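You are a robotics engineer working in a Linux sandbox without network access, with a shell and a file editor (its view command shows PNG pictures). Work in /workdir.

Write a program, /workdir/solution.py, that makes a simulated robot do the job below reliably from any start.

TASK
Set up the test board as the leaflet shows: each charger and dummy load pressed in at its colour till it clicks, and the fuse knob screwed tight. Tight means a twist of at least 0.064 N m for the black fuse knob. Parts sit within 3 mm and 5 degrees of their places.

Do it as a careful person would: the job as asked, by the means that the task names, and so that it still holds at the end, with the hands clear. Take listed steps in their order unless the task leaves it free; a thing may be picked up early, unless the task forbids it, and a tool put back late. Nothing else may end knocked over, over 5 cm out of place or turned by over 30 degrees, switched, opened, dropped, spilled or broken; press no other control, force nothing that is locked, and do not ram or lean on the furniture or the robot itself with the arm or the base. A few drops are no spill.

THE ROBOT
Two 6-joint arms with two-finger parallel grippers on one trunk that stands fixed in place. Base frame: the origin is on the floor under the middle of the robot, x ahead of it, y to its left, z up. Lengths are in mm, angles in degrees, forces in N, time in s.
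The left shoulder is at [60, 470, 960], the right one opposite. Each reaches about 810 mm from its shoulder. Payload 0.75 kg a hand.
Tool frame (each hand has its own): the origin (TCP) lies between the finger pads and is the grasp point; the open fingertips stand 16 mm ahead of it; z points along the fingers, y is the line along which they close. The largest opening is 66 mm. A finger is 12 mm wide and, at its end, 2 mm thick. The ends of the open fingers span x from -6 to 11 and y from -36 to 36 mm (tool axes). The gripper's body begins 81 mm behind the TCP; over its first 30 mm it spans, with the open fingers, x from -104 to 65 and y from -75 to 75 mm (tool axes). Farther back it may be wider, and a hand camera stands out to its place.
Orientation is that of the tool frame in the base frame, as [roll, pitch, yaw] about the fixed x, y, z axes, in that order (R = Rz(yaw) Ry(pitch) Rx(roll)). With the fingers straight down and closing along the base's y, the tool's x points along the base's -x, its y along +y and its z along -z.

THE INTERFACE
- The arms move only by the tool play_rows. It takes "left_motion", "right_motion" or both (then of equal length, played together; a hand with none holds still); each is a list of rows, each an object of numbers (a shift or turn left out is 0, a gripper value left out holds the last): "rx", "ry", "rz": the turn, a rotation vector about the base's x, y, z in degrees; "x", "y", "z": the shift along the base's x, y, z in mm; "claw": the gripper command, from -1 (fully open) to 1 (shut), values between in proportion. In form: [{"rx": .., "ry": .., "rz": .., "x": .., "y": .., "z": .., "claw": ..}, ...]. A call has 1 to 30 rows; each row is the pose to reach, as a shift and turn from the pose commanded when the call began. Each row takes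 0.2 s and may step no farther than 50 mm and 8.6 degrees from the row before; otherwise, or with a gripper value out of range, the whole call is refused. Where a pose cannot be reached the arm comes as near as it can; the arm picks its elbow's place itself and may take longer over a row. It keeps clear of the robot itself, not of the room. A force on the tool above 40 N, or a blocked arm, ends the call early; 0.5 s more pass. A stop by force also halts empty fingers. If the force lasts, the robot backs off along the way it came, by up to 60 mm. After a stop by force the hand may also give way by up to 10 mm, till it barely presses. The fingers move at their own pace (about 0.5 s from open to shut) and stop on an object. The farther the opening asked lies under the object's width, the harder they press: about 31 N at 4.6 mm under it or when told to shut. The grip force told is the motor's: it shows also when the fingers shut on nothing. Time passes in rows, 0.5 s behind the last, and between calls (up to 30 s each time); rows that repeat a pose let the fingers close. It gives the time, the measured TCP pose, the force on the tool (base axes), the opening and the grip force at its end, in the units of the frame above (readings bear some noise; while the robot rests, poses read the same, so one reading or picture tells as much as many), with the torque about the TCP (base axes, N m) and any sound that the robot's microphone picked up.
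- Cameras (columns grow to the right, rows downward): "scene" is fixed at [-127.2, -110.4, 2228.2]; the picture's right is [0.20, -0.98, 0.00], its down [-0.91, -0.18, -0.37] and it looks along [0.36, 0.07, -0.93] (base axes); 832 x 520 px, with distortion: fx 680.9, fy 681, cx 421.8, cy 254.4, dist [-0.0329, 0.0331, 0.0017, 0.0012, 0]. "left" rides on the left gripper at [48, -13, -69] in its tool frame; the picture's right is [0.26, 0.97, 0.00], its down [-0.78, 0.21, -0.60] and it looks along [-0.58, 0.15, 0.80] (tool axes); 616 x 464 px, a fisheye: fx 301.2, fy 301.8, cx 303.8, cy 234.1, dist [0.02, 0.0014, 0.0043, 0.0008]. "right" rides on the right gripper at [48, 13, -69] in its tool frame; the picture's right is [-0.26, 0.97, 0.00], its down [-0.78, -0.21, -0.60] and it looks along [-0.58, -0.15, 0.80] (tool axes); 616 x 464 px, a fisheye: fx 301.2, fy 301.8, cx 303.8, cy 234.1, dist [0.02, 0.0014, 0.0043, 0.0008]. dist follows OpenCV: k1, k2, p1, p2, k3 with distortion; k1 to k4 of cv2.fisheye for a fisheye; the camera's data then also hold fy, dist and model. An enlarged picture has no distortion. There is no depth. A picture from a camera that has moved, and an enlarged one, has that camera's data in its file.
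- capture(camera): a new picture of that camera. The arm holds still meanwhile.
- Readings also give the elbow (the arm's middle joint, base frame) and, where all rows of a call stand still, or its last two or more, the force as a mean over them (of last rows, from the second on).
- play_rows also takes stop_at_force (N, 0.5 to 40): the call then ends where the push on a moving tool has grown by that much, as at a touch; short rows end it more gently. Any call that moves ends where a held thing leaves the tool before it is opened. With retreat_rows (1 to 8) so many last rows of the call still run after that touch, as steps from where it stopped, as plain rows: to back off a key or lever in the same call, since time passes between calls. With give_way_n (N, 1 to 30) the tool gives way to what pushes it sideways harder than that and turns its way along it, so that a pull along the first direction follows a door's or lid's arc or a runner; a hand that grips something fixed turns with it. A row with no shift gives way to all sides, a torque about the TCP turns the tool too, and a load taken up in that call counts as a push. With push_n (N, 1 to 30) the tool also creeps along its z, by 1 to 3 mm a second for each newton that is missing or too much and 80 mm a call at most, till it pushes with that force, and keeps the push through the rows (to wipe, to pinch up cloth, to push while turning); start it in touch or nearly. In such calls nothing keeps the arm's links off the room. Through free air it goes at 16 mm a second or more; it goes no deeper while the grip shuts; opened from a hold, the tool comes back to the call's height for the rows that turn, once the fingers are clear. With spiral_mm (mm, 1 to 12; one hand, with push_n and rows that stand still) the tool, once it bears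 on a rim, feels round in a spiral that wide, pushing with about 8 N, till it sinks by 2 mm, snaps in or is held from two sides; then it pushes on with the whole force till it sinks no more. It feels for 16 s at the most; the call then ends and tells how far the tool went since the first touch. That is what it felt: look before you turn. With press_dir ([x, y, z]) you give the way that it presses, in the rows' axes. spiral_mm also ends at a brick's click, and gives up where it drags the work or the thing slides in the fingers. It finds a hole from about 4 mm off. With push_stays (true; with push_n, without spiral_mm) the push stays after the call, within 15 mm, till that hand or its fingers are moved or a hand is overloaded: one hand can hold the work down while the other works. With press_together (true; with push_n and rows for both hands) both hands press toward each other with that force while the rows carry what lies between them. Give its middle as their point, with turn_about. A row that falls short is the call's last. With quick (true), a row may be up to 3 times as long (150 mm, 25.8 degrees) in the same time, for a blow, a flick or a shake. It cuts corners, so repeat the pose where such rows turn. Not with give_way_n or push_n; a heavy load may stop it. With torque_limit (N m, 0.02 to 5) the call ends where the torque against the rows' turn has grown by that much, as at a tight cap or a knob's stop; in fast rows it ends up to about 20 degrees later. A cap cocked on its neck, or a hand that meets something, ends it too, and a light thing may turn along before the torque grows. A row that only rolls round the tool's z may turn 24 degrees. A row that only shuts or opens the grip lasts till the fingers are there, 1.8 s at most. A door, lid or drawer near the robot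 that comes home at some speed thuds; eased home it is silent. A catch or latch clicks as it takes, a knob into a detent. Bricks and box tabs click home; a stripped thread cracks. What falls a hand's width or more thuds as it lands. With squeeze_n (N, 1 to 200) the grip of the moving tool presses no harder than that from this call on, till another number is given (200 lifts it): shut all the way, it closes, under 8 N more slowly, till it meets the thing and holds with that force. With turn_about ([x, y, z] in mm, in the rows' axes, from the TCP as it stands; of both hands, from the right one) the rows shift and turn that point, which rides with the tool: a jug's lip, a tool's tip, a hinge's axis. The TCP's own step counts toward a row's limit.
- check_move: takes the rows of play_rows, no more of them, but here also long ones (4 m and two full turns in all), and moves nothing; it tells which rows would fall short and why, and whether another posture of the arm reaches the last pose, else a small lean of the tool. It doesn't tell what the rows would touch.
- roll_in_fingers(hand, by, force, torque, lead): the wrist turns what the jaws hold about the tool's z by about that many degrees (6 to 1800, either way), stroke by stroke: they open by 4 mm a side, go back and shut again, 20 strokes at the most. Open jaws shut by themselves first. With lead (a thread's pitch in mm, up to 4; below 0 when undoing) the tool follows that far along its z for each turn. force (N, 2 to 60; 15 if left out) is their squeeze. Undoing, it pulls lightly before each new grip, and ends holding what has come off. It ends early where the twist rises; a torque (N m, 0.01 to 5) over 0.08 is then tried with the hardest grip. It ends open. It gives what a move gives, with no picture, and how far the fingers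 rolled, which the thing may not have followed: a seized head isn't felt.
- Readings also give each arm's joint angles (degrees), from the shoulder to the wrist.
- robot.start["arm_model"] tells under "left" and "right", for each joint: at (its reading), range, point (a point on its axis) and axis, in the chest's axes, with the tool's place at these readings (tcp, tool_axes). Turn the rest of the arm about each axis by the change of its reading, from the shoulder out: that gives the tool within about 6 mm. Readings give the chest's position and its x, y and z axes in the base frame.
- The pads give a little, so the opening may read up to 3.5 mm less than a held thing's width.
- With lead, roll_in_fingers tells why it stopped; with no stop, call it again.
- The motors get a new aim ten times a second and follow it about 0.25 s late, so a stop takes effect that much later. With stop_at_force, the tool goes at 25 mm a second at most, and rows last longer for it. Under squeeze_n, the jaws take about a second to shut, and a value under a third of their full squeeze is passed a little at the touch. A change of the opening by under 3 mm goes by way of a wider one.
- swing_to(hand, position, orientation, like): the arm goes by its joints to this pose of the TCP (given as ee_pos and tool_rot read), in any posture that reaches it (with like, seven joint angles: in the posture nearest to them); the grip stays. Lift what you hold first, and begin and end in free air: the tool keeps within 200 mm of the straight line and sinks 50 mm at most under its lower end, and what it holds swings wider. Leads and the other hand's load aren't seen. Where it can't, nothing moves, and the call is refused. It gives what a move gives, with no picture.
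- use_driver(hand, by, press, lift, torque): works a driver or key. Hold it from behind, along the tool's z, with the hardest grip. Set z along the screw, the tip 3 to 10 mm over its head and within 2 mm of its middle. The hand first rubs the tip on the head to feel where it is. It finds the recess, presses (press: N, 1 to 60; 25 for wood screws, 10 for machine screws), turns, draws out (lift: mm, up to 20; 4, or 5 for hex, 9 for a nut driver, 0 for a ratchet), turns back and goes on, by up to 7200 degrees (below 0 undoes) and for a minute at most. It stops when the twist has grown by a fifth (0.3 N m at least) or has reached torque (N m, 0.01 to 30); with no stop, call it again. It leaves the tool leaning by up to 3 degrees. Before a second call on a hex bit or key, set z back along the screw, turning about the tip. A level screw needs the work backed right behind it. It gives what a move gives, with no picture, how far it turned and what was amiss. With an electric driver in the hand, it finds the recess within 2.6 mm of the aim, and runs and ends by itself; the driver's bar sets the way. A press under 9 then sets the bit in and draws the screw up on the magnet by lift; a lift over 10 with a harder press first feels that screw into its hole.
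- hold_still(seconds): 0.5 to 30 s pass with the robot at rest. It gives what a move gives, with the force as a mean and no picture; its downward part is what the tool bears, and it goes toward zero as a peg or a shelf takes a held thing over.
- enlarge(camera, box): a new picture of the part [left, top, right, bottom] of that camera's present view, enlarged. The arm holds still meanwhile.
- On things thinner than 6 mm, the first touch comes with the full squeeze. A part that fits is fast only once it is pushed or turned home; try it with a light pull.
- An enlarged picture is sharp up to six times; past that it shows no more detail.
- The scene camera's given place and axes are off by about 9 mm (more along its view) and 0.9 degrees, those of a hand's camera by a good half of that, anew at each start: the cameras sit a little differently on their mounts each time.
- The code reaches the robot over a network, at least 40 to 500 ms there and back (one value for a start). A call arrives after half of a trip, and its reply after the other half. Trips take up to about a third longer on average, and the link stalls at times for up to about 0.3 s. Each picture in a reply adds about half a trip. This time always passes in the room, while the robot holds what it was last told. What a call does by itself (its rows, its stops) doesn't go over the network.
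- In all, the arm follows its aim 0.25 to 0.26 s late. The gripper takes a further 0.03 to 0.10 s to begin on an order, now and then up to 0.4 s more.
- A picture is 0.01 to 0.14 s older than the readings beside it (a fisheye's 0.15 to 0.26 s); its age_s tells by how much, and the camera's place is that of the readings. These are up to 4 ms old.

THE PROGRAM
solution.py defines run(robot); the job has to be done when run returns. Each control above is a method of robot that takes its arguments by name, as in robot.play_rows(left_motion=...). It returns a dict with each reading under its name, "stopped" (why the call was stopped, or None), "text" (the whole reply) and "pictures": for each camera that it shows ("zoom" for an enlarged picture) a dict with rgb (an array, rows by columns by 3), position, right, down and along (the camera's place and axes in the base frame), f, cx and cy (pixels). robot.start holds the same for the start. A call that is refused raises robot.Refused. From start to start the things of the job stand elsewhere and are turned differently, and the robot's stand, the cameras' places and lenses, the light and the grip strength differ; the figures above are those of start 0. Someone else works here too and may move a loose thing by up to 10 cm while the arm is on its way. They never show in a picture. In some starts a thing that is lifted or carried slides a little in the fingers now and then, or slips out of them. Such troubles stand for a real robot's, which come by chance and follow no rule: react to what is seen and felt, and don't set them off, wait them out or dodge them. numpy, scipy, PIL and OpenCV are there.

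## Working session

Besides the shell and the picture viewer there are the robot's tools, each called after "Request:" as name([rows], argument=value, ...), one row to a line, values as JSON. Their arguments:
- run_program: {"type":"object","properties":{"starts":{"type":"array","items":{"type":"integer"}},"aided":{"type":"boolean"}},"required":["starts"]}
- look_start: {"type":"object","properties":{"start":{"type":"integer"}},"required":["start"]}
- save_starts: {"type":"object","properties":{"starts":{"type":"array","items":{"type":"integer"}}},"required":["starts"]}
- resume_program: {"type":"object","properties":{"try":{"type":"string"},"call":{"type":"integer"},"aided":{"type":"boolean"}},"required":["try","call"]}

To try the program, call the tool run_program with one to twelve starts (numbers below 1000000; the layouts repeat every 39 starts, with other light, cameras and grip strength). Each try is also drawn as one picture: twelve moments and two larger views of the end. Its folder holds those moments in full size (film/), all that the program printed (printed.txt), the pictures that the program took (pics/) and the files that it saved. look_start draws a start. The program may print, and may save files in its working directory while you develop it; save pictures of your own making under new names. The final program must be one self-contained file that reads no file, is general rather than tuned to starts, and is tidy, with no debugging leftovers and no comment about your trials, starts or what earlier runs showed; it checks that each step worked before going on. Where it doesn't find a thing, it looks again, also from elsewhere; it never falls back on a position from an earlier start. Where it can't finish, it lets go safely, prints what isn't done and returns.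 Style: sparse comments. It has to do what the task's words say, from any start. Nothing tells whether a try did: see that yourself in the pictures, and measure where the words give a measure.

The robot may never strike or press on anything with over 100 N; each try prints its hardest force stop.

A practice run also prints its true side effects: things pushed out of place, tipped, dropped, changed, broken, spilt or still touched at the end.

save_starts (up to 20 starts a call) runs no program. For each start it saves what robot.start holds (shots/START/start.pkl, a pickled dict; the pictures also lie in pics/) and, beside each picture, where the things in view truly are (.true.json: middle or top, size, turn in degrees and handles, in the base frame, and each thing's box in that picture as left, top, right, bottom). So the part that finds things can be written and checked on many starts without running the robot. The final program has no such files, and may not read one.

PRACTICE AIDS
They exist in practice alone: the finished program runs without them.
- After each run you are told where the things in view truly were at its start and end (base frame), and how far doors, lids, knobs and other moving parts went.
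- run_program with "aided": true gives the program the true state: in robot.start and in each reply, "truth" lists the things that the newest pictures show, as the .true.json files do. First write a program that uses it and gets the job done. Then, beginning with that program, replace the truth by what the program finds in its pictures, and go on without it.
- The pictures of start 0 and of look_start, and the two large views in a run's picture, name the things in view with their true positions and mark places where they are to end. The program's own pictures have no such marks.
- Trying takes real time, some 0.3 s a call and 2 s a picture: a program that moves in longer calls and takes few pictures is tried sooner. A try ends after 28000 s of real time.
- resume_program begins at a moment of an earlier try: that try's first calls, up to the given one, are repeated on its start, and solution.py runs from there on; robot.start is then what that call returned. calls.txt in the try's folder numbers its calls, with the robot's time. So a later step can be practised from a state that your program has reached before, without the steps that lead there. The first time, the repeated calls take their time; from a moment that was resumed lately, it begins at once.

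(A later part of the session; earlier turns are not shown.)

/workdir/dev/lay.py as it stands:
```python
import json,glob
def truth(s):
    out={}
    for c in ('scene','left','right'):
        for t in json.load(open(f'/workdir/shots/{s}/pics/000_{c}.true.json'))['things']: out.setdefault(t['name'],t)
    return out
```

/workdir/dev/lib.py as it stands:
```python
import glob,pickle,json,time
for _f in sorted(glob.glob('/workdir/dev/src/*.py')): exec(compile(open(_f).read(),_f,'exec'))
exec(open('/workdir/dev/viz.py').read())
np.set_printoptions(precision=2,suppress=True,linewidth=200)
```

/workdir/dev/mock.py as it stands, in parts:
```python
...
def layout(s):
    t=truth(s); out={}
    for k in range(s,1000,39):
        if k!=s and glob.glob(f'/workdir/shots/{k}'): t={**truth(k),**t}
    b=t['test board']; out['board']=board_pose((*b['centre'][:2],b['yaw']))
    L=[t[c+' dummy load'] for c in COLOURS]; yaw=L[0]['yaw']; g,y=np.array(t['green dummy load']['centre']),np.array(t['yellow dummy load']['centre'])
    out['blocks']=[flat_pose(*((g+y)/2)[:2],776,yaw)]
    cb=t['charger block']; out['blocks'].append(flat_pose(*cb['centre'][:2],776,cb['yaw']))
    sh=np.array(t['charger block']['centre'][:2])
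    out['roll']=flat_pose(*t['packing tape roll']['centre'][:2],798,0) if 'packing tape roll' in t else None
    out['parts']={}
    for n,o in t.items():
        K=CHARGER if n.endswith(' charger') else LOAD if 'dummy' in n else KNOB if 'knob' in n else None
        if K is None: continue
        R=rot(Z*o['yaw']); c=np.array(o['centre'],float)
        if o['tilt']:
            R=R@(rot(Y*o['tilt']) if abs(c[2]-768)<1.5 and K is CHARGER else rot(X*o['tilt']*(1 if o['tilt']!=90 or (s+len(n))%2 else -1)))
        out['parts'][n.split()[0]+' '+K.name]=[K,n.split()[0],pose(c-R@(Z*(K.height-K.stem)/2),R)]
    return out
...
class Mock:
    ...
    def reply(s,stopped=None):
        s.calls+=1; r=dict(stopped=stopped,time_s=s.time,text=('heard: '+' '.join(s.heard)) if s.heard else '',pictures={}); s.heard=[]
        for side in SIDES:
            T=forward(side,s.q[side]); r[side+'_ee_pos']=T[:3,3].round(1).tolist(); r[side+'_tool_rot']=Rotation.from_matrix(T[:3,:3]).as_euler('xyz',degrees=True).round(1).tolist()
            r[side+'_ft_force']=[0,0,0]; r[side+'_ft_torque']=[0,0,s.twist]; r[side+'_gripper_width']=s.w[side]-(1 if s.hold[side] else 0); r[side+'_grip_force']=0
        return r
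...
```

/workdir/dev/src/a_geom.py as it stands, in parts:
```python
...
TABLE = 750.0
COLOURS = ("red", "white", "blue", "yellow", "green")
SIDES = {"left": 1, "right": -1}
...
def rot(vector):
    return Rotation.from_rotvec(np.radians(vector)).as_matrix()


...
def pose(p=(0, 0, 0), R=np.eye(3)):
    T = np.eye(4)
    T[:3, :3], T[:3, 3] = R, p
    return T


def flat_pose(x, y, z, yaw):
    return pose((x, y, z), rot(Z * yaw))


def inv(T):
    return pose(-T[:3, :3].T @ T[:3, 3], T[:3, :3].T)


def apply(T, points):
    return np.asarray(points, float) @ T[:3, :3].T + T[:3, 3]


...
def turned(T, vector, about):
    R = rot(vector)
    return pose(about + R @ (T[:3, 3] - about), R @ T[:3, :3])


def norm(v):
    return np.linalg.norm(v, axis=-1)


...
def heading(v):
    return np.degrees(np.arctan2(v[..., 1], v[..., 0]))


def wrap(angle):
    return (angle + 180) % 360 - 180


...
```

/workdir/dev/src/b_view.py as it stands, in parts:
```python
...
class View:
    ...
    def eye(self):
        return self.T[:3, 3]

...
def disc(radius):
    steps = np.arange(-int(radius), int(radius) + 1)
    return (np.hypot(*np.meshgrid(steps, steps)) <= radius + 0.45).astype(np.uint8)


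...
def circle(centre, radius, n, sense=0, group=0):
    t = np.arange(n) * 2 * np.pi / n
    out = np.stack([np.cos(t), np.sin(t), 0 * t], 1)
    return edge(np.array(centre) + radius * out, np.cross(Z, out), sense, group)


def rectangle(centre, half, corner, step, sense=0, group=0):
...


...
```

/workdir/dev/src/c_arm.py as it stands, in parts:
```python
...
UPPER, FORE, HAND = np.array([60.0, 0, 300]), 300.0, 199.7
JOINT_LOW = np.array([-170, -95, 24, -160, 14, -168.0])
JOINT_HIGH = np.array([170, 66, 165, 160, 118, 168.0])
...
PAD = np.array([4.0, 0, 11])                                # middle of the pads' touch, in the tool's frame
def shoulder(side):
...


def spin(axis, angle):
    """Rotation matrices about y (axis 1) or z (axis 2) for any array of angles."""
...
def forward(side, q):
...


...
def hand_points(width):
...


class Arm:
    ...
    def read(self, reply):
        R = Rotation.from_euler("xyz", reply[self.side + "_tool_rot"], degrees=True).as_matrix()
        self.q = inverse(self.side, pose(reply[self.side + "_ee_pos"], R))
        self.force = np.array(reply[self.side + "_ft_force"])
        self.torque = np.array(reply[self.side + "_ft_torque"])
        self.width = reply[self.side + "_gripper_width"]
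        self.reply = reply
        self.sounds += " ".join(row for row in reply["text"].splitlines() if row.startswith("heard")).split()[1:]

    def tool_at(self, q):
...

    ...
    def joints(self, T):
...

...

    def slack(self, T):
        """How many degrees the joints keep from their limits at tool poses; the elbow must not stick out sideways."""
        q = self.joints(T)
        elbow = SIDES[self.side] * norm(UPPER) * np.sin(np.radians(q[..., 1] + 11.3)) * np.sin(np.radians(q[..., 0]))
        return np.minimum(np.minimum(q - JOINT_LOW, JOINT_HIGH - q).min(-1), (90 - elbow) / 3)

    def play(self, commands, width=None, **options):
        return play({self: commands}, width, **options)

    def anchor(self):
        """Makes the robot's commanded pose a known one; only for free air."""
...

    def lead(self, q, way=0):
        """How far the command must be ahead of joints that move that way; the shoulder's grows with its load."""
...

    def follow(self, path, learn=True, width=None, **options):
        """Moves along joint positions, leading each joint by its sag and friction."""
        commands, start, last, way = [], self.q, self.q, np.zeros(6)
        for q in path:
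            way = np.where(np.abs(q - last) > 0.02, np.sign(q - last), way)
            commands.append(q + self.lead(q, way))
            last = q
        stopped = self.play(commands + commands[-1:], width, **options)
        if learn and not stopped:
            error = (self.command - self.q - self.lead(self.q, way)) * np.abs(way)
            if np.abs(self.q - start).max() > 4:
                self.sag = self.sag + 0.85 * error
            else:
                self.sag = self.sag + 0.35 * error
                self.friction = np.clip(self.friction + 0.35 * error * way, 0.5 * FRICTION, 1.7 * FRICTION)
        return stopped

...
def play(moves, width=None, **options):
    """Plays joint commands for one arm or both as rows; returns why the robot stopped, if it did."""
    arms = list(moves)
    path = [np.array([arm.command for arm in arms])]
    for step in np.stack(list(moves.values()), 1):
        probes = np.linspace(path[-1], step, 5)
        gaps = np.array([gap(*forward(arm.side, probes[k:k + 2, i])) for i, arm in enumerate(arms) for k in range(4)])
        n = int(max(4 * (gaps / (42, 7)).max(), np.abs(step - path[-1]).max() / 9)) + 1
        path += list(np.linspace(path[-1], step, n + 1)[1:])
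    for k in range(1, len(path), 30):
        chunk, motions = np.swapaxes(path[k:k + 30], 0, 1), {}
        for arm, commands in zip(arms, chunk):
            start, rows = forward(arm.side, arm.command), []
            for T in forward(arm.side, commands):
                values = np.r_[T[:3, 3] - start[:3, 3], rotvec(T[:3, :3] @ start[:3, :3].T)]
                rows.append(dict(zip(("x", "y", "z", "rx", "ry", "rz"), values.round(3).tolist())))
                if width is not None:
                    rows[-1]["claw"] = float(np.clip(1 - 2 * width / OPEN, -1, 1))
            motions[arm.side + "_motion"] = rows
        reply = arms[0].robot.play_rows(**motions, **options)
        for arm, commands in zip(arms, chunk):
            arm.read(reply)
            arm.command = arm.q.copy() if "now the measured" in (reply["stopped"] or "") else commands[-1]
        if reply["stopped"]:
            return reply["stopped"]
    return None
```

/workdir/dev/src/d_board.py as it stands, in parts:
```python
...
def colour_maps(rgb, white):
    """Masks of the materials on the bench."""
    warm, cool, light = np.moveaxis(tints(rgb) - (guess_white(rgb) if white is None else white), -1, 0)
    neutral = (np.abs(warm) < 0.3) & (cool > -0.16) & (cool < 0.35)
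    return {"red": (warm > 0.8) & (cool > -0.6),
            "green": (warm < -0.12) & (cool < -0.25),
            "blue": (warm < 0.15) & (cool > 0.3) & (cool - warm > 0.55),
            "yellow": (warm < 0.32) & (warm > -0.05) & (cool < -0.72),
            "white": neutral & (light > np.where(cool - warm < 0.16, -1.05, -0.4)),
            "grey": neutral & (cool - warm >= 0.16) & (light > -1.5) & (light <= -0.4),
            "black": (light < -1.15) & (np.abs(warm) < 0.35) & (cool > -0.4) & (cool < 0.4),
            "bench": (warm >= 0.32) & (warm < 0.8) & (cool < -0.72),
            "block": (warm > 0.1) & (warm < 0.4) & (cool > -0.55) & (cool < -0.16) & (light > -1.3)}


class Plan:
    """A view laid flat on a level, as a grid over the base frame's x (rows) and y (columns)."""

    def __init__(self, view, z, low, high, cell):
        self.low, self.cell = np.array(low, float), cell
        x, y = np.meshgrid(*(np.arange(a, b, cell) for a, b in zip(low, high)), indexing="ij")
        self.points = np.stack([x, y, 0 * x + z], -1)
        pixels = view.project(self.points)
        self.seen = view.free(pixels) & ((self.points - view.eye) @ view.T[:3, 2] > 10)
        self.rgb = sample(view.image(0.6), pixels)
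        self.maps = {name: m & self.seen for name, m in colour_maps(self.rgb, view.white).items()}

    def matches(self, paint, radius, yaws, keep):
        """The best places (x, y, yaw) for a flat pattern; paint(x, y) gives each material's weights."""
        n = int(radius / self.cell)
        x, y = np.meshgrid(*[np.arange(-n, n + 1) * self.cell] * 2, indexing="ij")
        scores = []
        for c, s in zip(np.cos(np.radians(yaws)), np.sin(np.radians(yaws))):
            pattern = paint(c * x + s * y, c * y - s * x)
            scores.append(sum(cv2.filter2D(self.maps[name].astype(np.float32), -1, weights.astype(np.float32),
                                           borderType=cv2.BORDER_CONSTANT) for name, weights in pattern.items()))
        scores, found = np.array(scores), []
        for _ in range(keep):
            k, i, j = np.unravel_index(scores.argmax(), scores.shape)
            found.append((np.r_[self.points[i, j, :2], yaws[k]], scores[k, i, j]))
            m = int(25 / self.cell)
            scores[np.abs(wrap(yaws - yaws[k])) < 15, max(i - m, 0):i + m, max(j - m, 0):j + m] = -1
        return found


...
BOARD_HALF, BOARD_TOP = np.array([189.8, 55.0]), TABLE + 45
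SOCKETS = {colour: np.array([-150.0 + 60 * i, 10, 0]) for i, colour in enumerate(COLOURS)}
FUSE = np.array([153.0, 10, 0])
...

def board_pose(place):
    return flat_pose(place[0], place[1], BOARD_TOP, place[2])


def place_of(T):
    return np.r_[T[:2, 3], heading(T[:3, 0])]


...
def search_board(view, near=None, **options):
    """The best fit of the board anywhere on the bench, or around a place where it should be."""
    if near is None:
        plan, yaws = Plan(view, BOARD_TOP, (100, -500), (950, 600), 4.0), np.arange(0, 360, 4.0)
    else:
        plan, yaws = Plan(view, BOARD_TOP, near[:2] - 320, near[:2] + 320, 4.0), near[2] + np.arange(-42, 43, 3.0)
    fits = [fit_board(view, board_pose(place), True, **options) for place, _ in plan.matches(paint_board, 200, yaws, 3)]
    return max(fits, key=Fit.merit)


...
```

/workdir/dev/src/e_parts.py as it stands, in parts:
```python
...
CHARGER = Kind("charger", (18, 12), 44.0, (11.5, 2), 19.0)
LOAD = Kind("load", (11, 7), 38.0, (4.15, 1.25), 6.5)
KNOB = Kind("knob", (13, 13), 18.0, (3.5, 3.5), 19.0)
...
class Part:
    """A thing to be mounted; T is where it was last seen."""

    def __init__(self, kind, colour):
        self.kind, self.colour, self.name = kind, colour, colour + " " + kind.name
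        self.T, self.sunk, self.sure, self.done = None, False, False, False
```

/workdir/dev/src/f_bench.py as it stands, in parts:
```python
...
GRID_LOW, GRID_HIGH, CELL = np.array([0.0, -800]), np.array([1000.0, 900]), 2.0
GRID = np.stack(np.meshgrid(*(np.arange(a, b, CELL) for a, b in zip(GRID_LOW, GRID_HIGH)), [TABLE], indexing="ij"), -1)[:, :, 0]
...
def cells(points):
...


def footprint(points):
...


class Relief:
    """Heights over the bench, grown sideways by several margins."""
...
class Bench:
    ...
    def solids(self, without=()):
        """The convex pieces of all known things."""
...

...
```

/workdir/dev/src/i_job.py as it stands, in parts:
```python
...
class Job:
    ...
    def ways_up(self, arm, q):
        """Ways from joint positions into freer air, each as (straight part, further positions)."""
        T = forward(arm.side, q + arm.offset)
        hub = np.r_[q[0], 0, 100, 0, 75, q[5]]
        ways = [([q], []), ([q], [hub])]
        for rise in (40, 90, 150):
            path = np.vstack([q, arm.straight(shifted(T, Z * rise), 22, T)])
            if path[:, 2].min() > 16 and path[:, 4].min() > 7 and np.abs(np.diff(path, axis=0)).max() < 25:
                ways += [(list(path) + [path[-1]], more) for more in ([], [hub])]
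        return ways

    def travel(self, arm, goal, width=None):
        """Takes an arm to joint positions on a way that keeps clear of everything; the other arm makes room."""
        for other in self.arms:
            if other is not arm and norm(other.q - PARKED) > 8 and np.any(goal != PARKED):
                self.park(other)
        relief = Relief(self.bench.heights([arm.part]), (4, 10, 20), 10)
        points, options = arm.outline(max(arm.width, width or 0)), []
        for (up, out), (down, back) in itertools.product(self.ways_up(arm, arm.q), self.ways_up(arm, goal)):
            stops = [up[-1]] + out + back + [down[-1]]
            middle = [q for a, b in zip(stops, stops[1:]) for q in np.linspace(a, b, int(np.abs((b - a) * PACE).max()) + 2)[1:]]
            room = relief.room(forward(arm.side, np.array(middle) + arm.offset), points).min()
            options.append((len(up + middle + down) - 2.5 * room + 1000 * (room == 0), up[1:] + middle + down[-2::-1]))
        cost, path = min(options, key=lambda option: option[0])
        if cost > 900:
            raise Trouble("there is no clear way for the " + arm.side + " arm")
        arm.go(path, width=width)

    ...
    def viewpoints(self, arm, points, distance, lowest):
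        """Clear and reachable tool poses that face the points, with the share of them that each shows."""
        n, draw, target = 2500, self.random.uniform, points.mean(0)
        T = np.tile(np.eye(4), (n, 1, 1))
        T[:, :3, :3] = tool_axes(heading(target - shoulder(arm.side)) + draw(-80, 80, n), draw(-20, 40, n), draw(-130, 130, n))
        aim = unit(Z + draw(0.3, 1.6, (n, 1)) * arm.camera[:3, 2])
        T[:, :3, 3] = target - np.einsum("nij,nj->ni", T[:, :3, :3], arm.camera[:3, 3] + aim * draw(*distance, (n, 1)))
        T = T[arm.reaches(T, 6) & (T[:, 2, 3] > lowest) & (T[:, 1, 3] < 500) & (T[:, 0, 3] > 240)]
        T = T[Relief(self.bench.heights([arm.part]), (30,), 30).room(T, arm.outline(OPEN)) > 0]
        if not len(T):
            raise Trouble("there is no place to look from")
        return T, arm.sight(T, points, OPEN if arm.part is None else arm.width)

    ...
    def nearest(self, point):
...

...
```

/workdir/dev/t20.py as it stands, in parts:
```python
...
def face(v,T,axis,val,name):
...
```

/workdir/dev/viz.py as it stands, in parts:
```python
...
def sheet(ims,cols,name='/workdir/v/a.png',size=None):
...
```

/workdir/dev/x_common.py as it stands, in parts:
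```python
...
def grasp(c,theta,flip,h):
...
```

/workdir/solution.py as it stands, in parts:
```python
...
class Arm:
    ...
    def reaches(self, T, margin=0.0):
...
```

```bash
cd /workdir/dev; python3 - <<'E'
s=open('src/d_board.py').read()
s=s.replace('''"blue": (warm < 0.15) & (cool > 0.3) & (cool - warm > 0.55),''','''"blue": (warm < 0.5) & (cool > np.where(warm < -0.25, 0.3, 0.4)),''')
s=s.replace('''def board_pose(place):
    return flat_pose(place[0], place[1], BOARD_TOP, place[2])
''','''def board_pose(place):
    place = np.asarray(place, float)
    T = np.zeros(place.shape[:-1] + (4, 4))
    T[..., :3, :3], T[..., :2, 3], T[..., 2:, 3] = spin(2, place[..., 2]), place[..., :2], (BOARD_TOP, 1)
    return T
''')
open('src/d_board.py','w').write(s)
s=open('src/c_arm.py').read()
a=s.index('    def slack('); b=s.index('    def play(self')
s=s[:a]+'''    def slack(self, T):
        """Roughly in degrees, how far tool poses keep from the limits of joints and reach, from the trunk and from the shelf."""
        q = self.joints(T)
        reach = norm(T[..., :3, 3] - HAND * T[..., :3, 2] - shoulder(self.side))
        elbow = SIDES[self.side] * norm(UPPER) * np.sin(np.radians(q[..., 1] + 11.3)) * np.sin(np.radians(q[..., 0]))
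        limits = [np.minimum(q - JOINT_LOW, JOINT_HIGH - q).min(-1), (603 - reach) / 2, (T[..., 0, 3] - 240) / 2, (95 - elbow) / 3]
        return np.min(limits, 0)

'''+s[b:]
s=s.replace("            error = (self.command - self.q - self.lead(self.q, way)) * np.abs(way)\n","            error = np.clip(self.command - self.q - self.lead(self.q, way), -1, 1) * np.abs(way)\n")
s=s.replace('''        self.width = reply[self.side + "_gripper_width"]''','''        self.width = reply[self.side + "_gripper_width"]''')
s=s.replace('''            arm.command = arm.q.copy() if "now the measured" in (reply["stopped"] or "") else commands[-1]
''','''            arm.command = commands[-1]
            if "now the measured" in (reply["stopped"] or ""):
                arm.command = arm.q.copy()
            elif reply["stopped"]:
                arm.anchor()
''')
open('src/c_arm.py','w').write(s)
s=open('src/e_parts.py').read()
s=s.replace('''        self.T, self.sunk, self.sure, self.done = None, False, False, False''','''        self.seat = pose(FUSE if kind is KNOB else SOCKETS[colour] + Z * CHARGER.height * (kind is LOAD))
        self.T, self.sunk, self.sure, self.done = None, False, False, False''')
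s=s.replace("A thing to be mounted; T is where it was last seen.","A thing to be mounted; T is where it was last seen, and seat where it belongs on the board.")
open('src/e_parts.py','w').write(s)
E
cat > src/g_plan.py <<'E'

# ---------------------------------------------------------------- grasps

GAPS = (14.0, 8.0)              # how much wider than the part the fingers open
STEEPEST = 56                   # the most that the hand leans at the board


class Grasps:
    """The ways to hold a kind of part: its pose in the tool's frame, its width there, and the hand's lean."""

    def __init__(self, kind, spots):
        found = []
        for k, lean, flip in itertools.product(range(1 if kind is KNOB else 2), (0, 12, 24, 34, 41, 48, 55, 70, 90, 110, 125, 138), (1, -1)):
            axis = np.eye(3)[k]
            z, y, out = rot(axis * lean) @ -Z, axis * flip, np.cross(axis, Z)
            R = np.array([np.cross(y, z), y, z]).T
            for rank, (height, aside) in enumerate(spots):
                held = inv(pose(Z * height + out * aside * (lean > 20) - R @ PAD, R))
                stem_shows = held[0, 2] <= 0.05
                found.append((held, 2 * kind.half[k], lean, rank, 0.6 * stem_shows - 0.35 * rank))
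        self.held, self.width, self.lean, self.rank, self.quality = map(np.array, zip(*found))
        self.tools = np.linalg.inv(self.held)
        self.turns = np.array([pose(R=spin(2, yaw)) for yaw in range(0, 360, 15 if kind is KNOB else 180)])

    def merits(self, arm, T, relief, wanted):
        """The merit, tool pose and opening of the best way to hold a part at T with each wanted grasp."""
        tools = T @ self.turns @ self.tools[:, None]
        slack = np.minimum(arm.slack(tools), arm.slack(pose(Z * 45) @ tools) + 2)
        tilt = np.degrees(np.arccos(np.clip(-tools[..., 2, 2], -1, 1)))
        able = wanted[:, None] & (slack > 1) & (tilt < 62) & (np.abs(tools[..., 2, 1]) < 0.22)
        merit, opening = np.full(slack.shape, -np.inf), np.zeros(slack.shape)
        for width, (rank, extra) in itertools.product(set(self.width), enumerate(GAPS)):
            index = np.nonzero(able & (self.width == width)[:, None])
            room = relief.room(tools[index], hand_points(width + extra))
            value = np.where(room > 0, np.interp(room, (2, 4, 6, 10), (0, 1.6, 2.3, 2.8)) - 0.9 * rank, -np.inf)
            opening[index] = np.where(value > merit[index], width + extra, opening[index])
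            merit[index] = np.maximum(value, merit[index])
        merit += np.interp(slack, (1, 6, 16), (0, 1.5, 2.5)) - (tilt / 42) ** 2
        best = np.arange(len(merit)), merit.argmax(1)
        return merit[best], tools[best], opening[best]


GRASPS = {CHARGER: Grasps(CHARGER, [(28, 3), (34, 5), (21, 4), (38, 6)]),
          LOAD: Grasps(LOAD, [(23, 1), (28, 2), (26, 4.5)]),
          KNOB: Grasps(KNOB, [(10, 0), (12.5, 3)])}


class Plan:
    """How to take a part, and where to lay it down if it cannot go straight to the board."""

    def __init__(self, merit, arm, tool, opening, width, stopover=None):
        self.merit, self.arm, self.tool, self.opening, self.width, self.stopover = merit, arm, tool, opening, width, stopover


class Planner:
    """Chooses grasps for one part among the things as they stand."""

    def __init__(self, bench, arms, part):
        self.bench, self.arms, self.part, self.grasps = bench, arms, part, GRASPS[part.kind]
        self.relief = Relief(bench.heights([part]), above=1.5)
        self.picks = {arm: self.grasps.merits(arm, part.T, self.relief, self.grasps.lean >= 0) for arm in arms}

    def seats(self, arm):
        return self.grasps.merits(arm, self.bench.board @ self.part.seat, self.relief, self.grasps.lean < STEEPEST)[0]

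    def best(self, arm, onward, stopover=None):
        merit, tools, openings = self.picks[arm]
        total = merit + onward + self.grasps.quality
        k = total.argmax()
        return Plan(total[k], arm, tools[k], openings[k], self.grasps.width[k], stopover)

    def direct(self):
        return max((self.best(arm, self.seats(arm)) for arm in self.arms), key=lambda plan: plan.merit)

    def stopovers(self, random, count):
        """Poses in which the part would lie well clear of everything else."""
        kind = self.part.kind
        free = ndimage.distance_transform_edt(self.relief.layers[..., 0] < TABLE + 4) * CELL
        free[(GRID[..., 0] < 280) | (GRID[..., 0] > 640) | (np.abs(GRID[..., 1]) > 480)] = 0
        spots = GRID[free >= min(70, free.max() - 8)]
        for spot in spots[random.integers(len(spots), size=count)]:
            R = spin(2, random.uniform(0, 360)) @ rot(90 * (Y if kind is not KNOB and random.random() < 0.3 else X))
            yield pose(spot - R @ kind.middle + Z * (R[2] @ kind.middle - (kind.hull @ R[2]).min()), R)

    def indirect(self, random, seats=None):
        """The best way to lay the part down so that it can then be taken to the board."""
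        seats = seats or {arm: self.seats(arm) for arm in self.arms}
        plans = [Plan(-np.inf, None, None, 0, 0)]
        for T in self.stopovers(random, 60 if self.part.kind is KNOB else 160):
            onward = max((self.grasps.merits(arm, T, self.relief, seats[arm] > -np.inf)[0] + seats[arm] + self.grasps.quality).max()
                         for arm in self.arms)
            for arm in self.arms if onward > -np.inf else []:
                laying = self.grasps.merits(arm, T, self.relief, self.picks[arm][0] > -np.inf)[0]
                plans.append(self.best(arm, laying + onward, T))
        return max(plans, key=lambda plan: plan.merit)


def screwing_tools(turns):
    """Upright tool poses over the knob, in the board's frame; at no turn the hand's taller side faces the loads."""
    return np.array([pose(FUSE + Z * 21, spin(2, turn) @ rot(X * 180)) for turn in turns])
E
cat > src/h_push.py <<'E'

# ---------------------------------------------------------------- moving the board

SWING_STEP, SWING_FORCE = 8.0, 12.0
BOARD_RIM = rectangle((0, 0, 0), BOARD_HALF, 0, 16)[:, :3]
SHUT = hand_points(0)


def pushing_tools():
    """Poses of the shut hand against an upright face at x = 0, each with its point of touch."""
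    found = []
    for flank, leans in ((0, (0, 10, 20, 30)), (180, (24, 36, 48))):
        for lean, aside in itertools.product(leans, range(-45, 46, 15)):
            R = rot(X * aside) @ rot(-Y * lean) @ rot(X * 180) @ spin(2, flank)
            points = SHUT @ R.T
            points += Z * (TABLE + 13 - BOARD_TOP - points[:, 2].min())
            k = np.argmax(np.where(points[:, 2] < 2, points[:, 0], -np.inf))
            if SHUT[k, 2] > -32 and R[2, 2] < -0.55:
                found.append((pose(points[k] * Z - R @ SHUT[k], R), SHUT[k]))
    return map(np.array, zip(*found))


PUSHERS, TOUCHES = pushing_tools()


class Swing:
    """A push on a long side near one end, which turns the board about a corner of the other end."""

    def __init__(self, end, side, corner):
        self.face = pose((end * 160, side * BOARD_HALF[1], 0), spin(2, -90 * side))
        self.pivot, self.sense = np.r_[BOARD_HALF * (-end, corner), 0], -side * end
        self.drag = 0.3 * end * (-1 if corner == side else 1)

    def boards(self, start, angles):
        return start @ np.array([turned(np.eye(4), Z * self.sense * angle, self.pivot) for angle in angles])

    def force(self, board):
        return SWING_FORCE * board[:3, :3] @ (self.face[:3, 0] + X * self.drag)

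    def pusher(self, arms, boards, relief):
        """The arm and posture that can follow the most of the board's poses: (count, slack, arm, posture)."""
        options = [(0, 0, None, 0)]
        tools = (boards @ self.face)[:, None] @ PUSHERS
        for arm in arms:
            twist = [abs(np.cross((B @ self.face)[:3, 3] - shoulder(arm.side), self.force(B))[2]) for B in boards]
            slack = np.minimum.accumulate(np.minimum(arm.slack(tools), (8800 - np.array(twist)[:, None]) / 80), 0)
            order = np.argsort(-(np.clip(slack, 0, 12) * (slack > 6)).sum(0) + PUSHERS[:, 2, 2])
            for k in [k for k in order[:8] if slack[1, k] > 6]:
                back = pose(-X * 14) @ PUSHERS[k]
                clear = np.minimum(relief.room(tools[:, k], SHUT[::2]), relief.room(boards @ self.face @ back, SHUT[::2])) > 0
                count = int(np.minimum.accumulate(clear & (slack[:, k] > 6)).sum())
                options.append((count, min(slack[count - 1, k], 12) - 8 * PUSHERS[k, 2, 2], arm, k))
        return max(options, key=lambda option: option[:2])


SWINGS = [Swing(*signs) for signs in itertools.product((-1, 1), repeat=3)]


class Placing:
    """Judges places of the board by how well the arms could do the remaining work there."""

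    def __init__(self, bench, arms, parts):
        self.bench, self.arms, self.needs = bench, arms, []
        for part in parts:
            grasps = GRASPS[part.kind]
            cleared = copy.copy(bench)
            cleared.parts = [other for other in bench.parts if not other.sunk or other.done]
            picks = Planner(cleared, arms, part).picks
            options = []
            for arm in arms:
                direct = (picks[arm][0] > 0.5) & (grasps.lean < STEEPEST)
                laid = (grasps.lean > 35) & (grasps.lean < 50)
                for usable, cost in ((direct, 0), (laid, 4 if part.kind is CHARGER else 9)):
                    if usable.any():
                        k = np.unique(np.c_[grasps.width, grasps.lean, grasps.held[:, 1, :2].round()][usable], axis=0, return_index=True)[1]
                        tools = part.seat @ grasps.turns[::3 if part.kind is KNOB else 1, None] @ grasps.tools[usable][k]
                        options.append((arm, tools.reshape(-1, 4, 4), cost))
            self.needs.append(options)
        self.screwing = screwing_tools((-40, -20, 0, 20, 40))

    def costs(self, boards):
        def cost(slack):
            return 0.25 * np.clip(11 - slack, 0, None) + (slack < 4) * (20 + 0.5 * (4 - slack))
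        total = np.min([cost(np.sort(arm.slack(boards[:, None] @ self.screwing))[:, 2]) for arm in self.arms], 0) * 2
        for options in self.needs:
            best = np.full(len(boards), np.inf)
            for arm, tools, extra in sorted(options, key=lambda option: option[2]):
                open_ = best > extra
                best[open_] = np.minimum(best[open_], extra + cost(arm.slack(boards[open_, None] @ tools).max(1)))
            total += best
        return total

    def search(self, depth=7, beam=14):
        """The swings (swing, angle, arm, posture) that lead to the best place."""
        mounted = [part for part in self.bench.parts if part.done]
        heights = self.bench.heights(["board"] + mounted)
        relief, free = Relief(heights, (8,), 5), ndimage.distance_transform_edt(heights < TABLE + 3) * CELL
        start, angles = self.bench.board, np.arange(6) * SWING_STEP
        best = self.costs(start[None])[0] - 2, []
        front, known = [(start, [])], set()
        for level in range(1, depth + 1):
            if best[0] < 3 * level:
                break
            found = []
            for (board, steps), swing in itertools.product(front, SWINGS):
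                boards = swing.boards(board, angles)
                room = free[cells(BOARD_RIM @ np.swapaxes(boards[:, :3, :3], 1, 2) + boards[:, None, :3, 3])]
                count = np.minimum.accumulate(np.all(room >= np.minimum(room[0] - 2, 12), 1)).sum()
                count, _, arm, posture = swing.pusher(self.arms, boards[:count], relief) if count > 1 else (0,) * 4
                for k in range(1, count):
                    key = tuple(np.round(place_of(boards[k]) / (12, 16, 6)))
                    if key not in known:
                        known.add(key)
                        found.append((boards[k], steps + [(swing, angles[k], arm, posture)]))
            if not found:
                break
            costs = self.costs(np.array([board for board, _ in found])) + 3 * level
            nearness = np.array([board[0, 3] for board, _ in found])
            if costs.min() < best[0]:
                best = costs.min(), found[costs.argmin()][1]
            front = [found[k] for k in {*np.argsort(costs)[:beam], *np.argsort(nearness)[:beam // 2]}]
        return best
E
python3 - <<'E'
import re
s=open('/workdir/dev/src/d_board.py').read(); s=s.replace('class Plan:','class TopView:').replace('Plan(view','TopView(view').replace('plan, yaws','top, yaws').replace('in plan.matches','in top.matches'); open('/workdir/dev/src/d_board.py','w').write(s)
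s=open('/workdir/dev/src/f_bench.py').read(); s=s.replace('Plan(view','TopView(view'); open('/workdir/dev/src/f_bench.py','w').write(s)
s=open('/workdir/dev/src/i_job.py').read(); s=s.replace('forward(arm.side, q + arm.offset)','arm.tool_at(q)').replace('forward(arm.side, np.array(middle) + arm.offset)','arm.tool_at(np.array(middle))').replace('arm.reaches(T, 6)','(arm.slack(T) > 6)').replace(' & (T[:, 0, 3] > 240)',''); open('/workdir/dev/src/i_job.py','w').write(s)
E
cat >> mock.py <<'E'
def true_job(r):
    job=Job(r); b=job.bench; W=r.W; b.board,b.blocks,b.roll=W['board'],W['blocks'],W['roll']; b.bare=r.ground.copy(); b.seen[:]=True
    for P in b.parts: P.T=W['parts'][P.name][2]; P.sunk=abs(P.T[2,3]-776)<1.5 and P.T[2,2]>.99; P.sure=True
    for sd in b.solids(): b.bare|=cv2.dilate(footprint(sd).astype(np.uint8),disc(2))>0
    return job
E
cat > t34.py <<'E'
exec(open('lib.py').read()); exec(open('mock.py').read())
import sys
for s in map(int,sys.argv[1:]):
    job=true_job(Mock(s)); b=job.bench; t=time.time(); pl=Placing(b,job.arms,b.parts); c0=pl.costs(b.board[None])[0]; c,steps=pl.search(); B=b.board
    for sw,a,arm,k in steps: B=sw.boards(B,[a])[0]
    print(s,place_of(b.board).round(),round(c0),'->',place_of(B).round(),round(c),' '.join(f"{SWINGS.index(sw)}{arm.side[0]}{a:.0f}" for sw,a,arm,k in steps),round(time.time()-t),end=' | ')
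    b.board=B; out=[]
    for P in b.parts:
        p=Planner(b,job.arms,P); d=p.direct()
        if d.merit>-99: out.append(f"{d.merit:.0f}")
        else: d=p.indirect(job.random); out.append(f"({d.merit:.0f})")
        P.T=B@P.seat; P.done=True
    print(*out,round(time.time()-t),flush=True)
E
(python3 t34.py $(seq 0 2 38) > o1.txt 2>&1 &  python3 t34.py $(seq 1 2 38) > o2.txt 2>&1; wait); cat o1.txt o2.txt | sort -n
```

```text
                 ~~~~^^^
    job=true_job(Mock(s)); b=job.bench; t=time.time(); pl=Placing(b,job.arms,b.parts); c0=pl.costs(b.board[None])[0]; c,steps=pl.search(); B=b.board
  File "/workdir/dev/t34.py", line 4, in <module>
  File "<string>", line 40, in __init__
  File "<string>", line 8, in layout
0 [ 406.  100. -117.] 26 -> [ 431.   -8. -165.] 15 7r8 0l40 3 | 8 (-inf) (14) 2 10 8 10 11 11 11 11 10
KeyError: 'blue dummy load'
Traceback (most recent call last):
1 [552.  -7. -12.] 301 -> [369.  78. -52.] 84 1r16 2l40 1r40 2l32 1r40 4r8 7l24 5 | 11 11 (18) (19) (13) 7 9 10 10 11 10 13
2 [ 405.   38. -131.] 14 -> [ 434.  -39. -155.] 7 0l24 2 | 8 9 9 (17) 9 9 10 11 11 11 11 5
3 [524.  17. 157.] 71 -> [ 481.  -83. -171.] 19 5l32 5 | (16) (-inf) (-inf) (-inf) 6 9 10 11 11 11 9 11
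4 [618.  36.  16.] 404 -> [429. 156. -48.] 127 1r24 2l32 1r40 2l32 1r24 1l24 7l16 5 | 11 (17) (-inf) 11 11 (16) (16) 6 7 8 8 13
5 [ 511.   68. -173.] 97 -> [424.  79. 163.] 20 6r16 5l40 6r40 1l8 5 | 8 (19) 7 (19) 6 7 8 9 10 10 8 12
6 [ 534.  -16. -160.] 102 -> [ 477.  -48. -152.] 15 6r32 5l40 3 | 7 (-inf) (-inf) 9 9 7 10 11 11 11 11 7
7 [470. 137.  -1.] 119 -> [292.  88. -89.] 15 1l24 7l24 6l40 3 | 11 (-inf) 7 11 11 6 9 10 11 11 11 8
8 [414.  79. -28.] 110 -> [314. 112. -76.] 27 5r8 1l16 7l40 3 | 8 11 (-inf) (19) 11 (-inf) 7 9 11 11 10 10
9 [469.  61. 152.] 7 -> [469.  61. 152.] 5  1 | 8 10 5 7 (-inf) 9 9 10 10 10 10 3
10 [520. -13. -84.] 31 -> [520. -13. -84.] 29  4 | 11 (18) (-inf) 6 (17) (16) (15) 8 10 11 10 12
11 [518.  -5. -78.] 74 -> [411. -27. -46.] 13 2l32 2 | 11 6 (16) (-inf) 9 10 11 11 11 11 10 6
12 [ 460.   79. -174.] 24 -> [ 444.   -2. -166.] 13 0l8 5l16 2 | 7 8 (19) 10 7 7 9 11 11 11 10 5
14 [566.  -2.  68.] 109 -> [399.  -0.  36.] 33 0r8 1r40 1r8 2l8 2l40 1r24 4 | 11 5 (12) (14) 11 11 11 11 11 10 (14) 8
16 [ 522.   20. -176.] 159 -> [435. 101. 160.] 18 6r24 5l40 6r40 3 | (13) 7 (-inf) 11 11 7 9 9 10 10 10 6
18 [518. -14.  32.] 146 -> [391.  49. -40.] 91 1r24 2l16 1r40 7l8 6l8 6l8 3 | 11 8 (-inf) 11 11 9 10 10 10 10 10 6
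20 [512.   1.  12.] 206 -> [ 340. -107.   68.] 37 1r24 2l40 1r24 2l24 7l8 2r16 4r32 4 | (-inf) (12) (-inf) (19) 11 11 11 11 11 11 5 11
22 [ 449.   91. -175.] 23 -> [ 458.  -18. -143.] 9 5l32 2 | 9 8 (15) 9 9 7 9 11 11 11 10 5
24 [ 445.  -26. -143.] 35 -> [ 472.  -74. -127.] 12 5r16 3 | (19) 7 (-inf) 7 6 8 10 11 11 11 11 7
26 [595.  68.  50.] 150 -> [507. -14.  58.] 98 1r40 2l32 1r24 2l40 7 | 6 7 (-inf) (17) 10 11 10 11 10 7 (14) 14
28 [ 569.   16. -144.] 70 -> [419. 122. 160.] 17 6r40 5l32 6r40 0l8 4 | 10 6 10 (-inf) 11 7 8 8 7 9 9 8
30 [523.  -5. -87.] 31 -> [ 445.    2. -151.] 28 1l32 6r8 6r40 5l40 6r40 5l16 7 | 10 4 (-inf) (18) 10 6 9 11 11 11 10 13
32 [434.  -1.  37.] 94 -> [434.  -1.  37.] 92  3 | (18) (18) (17) 10 4 11 11 11 11 9 (16) 11
34 [503. -28. 173.] 76 -> [456.  23. 157.] 14 5l24 6r40 3 | (16) 9 (-inf) 11 7 8 9 10 10 11 11 9
36 [464. -50. 148.] 12 -> [464. -50. 148.] 10  3 | (17) 5 (-inf) 11 7 10 11 11 11 11 11 9
38 [502.  77. 159.] 35 -> [426.  51. 167.] 20 5l40 6r32 6 | 9 5 6 (-inf) 11 8 8 10 11 11 (-inf) 12
```

```bash
cd /workdir/dev; python3 - <<'E'
s=open('mock.py').read()
s=s.replace("    b=t['test board'];","""    if 'blue dummy load' not in t: t['blue dummy load']=dict(t['green dummy load'],centre=list(np.array(t['green dummy load']['centre'])+np.array(t['red dummy load']['centre'])-t['yellow dummy load']['centre']))
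    b=t['test board'];""")
s=s.replace("L=[t[c+' dummy load'] for c in COLOURS]; yaw=L[0]['yaw']","yaw=t['green dummy load']['yaw']")
open('mock.py','w').write(s)
E
cat > t35.py <<'E'
exec(open('lib.py').read()); exec(open('mock.py').read())
class NoRelief:
    def room(s,t,p): return np.full(len(t),10)
for s in range(39):
    try: job=true_job(Mock(s))
    except Exception as e: print(s,repr(e)); continue
    b=job.bench; b.board=board_pose((400,0,180)); out=[]
    for P in b.parts:
        if P.sunk: continue
        p=Planner(b,job.arms,P); arm=job.nearest(P.T[:3,3]); m=p.picks[arm][0]
        if m.max()>-99: continue
        free=p.grasps.merits(arm,P.T,NoRelief(),p.grasps.lean>=0)[0]; c=apply(P.T,P.kind.middle); r=c-shoulder(arm.side)
        out.append(f"{P.name[:7]} d{norm(r[:2]):.0f} a{wrap(heading(P.T[:3,2])-heading(r)):.0f} {'OBST'+str(sorted(set(p.grasps.lean[free>-99].tolist()))) if free.max()>-99 else 'REACH'}")
    if out: print(s,'; '.join(out))
E
python3 t35.py; python3 - <<'E'
exec(open('/workdir/dev/lib.py').read()); exec(open('/workdir/dev/lay.py').read())
for s in (0,4,15):
    for n,o in truth(s).items():
        if 'box' in n and 'lid' not in n and o['centre'][2]<900 or 'leaflet' in n or 'sheet' in n: print(s,n,o['centre'],o.get('size'),o.get('foot_top_z'))
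print({k:v for k,v in truth(4)['blue charger'].items() if k!='box'})
E
```

```text
0 white c d308 a-10 OBST[34, 41, 48, 55, 70, 90, 125]
3 white c d432 a5 OBST[48, 55, 70, 90, 110]; blue ch d700 a-83 REACH; yellow  d498 a-156 OBST[34, 41, 48, 55, 70, 90, 110]
4 blue ch d701 a-79 REACH
6 white c d439 a-133 OBST[34, 41, 48, 55, 70, 90, 110, 125, 138]; blue ch d665 a129 REACH
7 white c d399 a-33 OBST[34, 41, 48, 55, 70, 90, 110, 125, 138]
8 blue ch d546 a123 OBST[34, 41, 48, 55, 70, 90, 110]
9 green c d431 a32 OBST[41, 48, 55, 70, 90, 110, 125, 138]
10 blue ch d643 a-111 REACH
13 white c d371 a-169 OBST[41, 48, 90, 110, 125, 138]; blue ch d604 a-74 OBST[110]
15 blue ch d693 a49 REACH; yellow  d592 a176 OBST[70, 90]; black k d670 a145 OBST[34, 41, 48, 55]
16 blue ch d629 a-53 OBST[110, 125, 138]
17 blue ch d572 a-154 OBST[34, 41, 48, 55, 70, 90]
18 blue ch d685 a-130 REACH
20 blue ch d625 a179 OBST[55, 70]
21 black k d686 a-19 OBST[125, 138]
23 green c d487 a-157 OBST[34, 41, 48, 55, 70, 90, 110, 125]
24 blue ch d644 a-63 REACH
26 blue ch d721 a105 REACH
28 yellow  d464 a-157 OBST[34, 41, 48, 55, 70, 90, 110, 125]
29 blue ch d549 a-93 OBST[41, 48, 55, 70, 90, 110, 125]
30 blue ch d675 a-108 REACH
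33 blue ch d706 a-7 OBST[138]
34 blue ch d731 a-25 REACH
36 blue ch d639 a67 REACH
38 yellow  d525 a-6 OBST[90, 110]; black k d691 a-55 REACH
{'name': 'blue charger', 'centre': [712.0, 218.0, 762.0], 'size': [36.0, 24.0, 63.0], 'yaw': 169.0, 'tilt': 90, 'foot_top_z': [750.0, 774.0]}
```

```bash
cd /workdir/dev; ls src
cat > t36.py <<'E'
exec(open('lib.py').read()); exec(open('mock.py').read())
class NoRelief:
    def room(s,t,p): return np.full(len(t),10)
ims=[]
for s,n in ((0,'white'),(3,'white'),(3,'yellow'),(6,'white'),(7,'white'),(8,'blue'),(9,'green'),(13,'white'),(17,'blue'),(23,'green'),(28,'yellow'),(29,'blue')):
    job=true_job(Mock(s)); b=job.bench; P=[p for p in b.parts if p.name==n+' charger'][0]; arm=job.arms[0]; p=Planner(b,job.arms,P)
    m,tools,op=p.grasps.merits(arm,P.T,NoRelief(),p.grasps.lean>=0); k=(m-.1*p.grasps.rank).argmax()
    H=b.heights(); im=cv2.applyColorMap(np.clip((H-750)*2.5,0,255).astype(np.uint8),cv2.COLORMAP_VIRIDIS); i,j=cells(P.T[:3,3]); im=cv2.resize(im,None,fx=2,fy=2,interpolation=cv2.INTER_NEAREST)
    pts=apply(tools[k],hand_points(p.grasps.width[k]+8)); bad=pts[:,2]<p.relief.layers[cells(pts)][:,0]
    for q,bb in zip(pts,bad):
        if bb or q[2]<800: cv2.circle(im,(int(q[1]-GRID_LOW[1]),int(q[0]-GRID_LOW[0])),1,(0,0,255) if bb else (255,255,255),-1)
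    ims.append(cv2.getRectSubPix(im,(300,300),(float(2*j),float(2*i)))[::-1,::-1].copy()); cv2.putText(ims[-1],f"{s} {n} lean {p.grasps.lean[k]}",(5,15),0,.5,(255,255,255))
sheet(ims,4)
E
python3 t36.py
```

```text
a_geom.py
b_view.py
c_arm.py
d_board.py
e_parts.py
f_bench.py
g_plan.py
h_push.py
i_job.py
```

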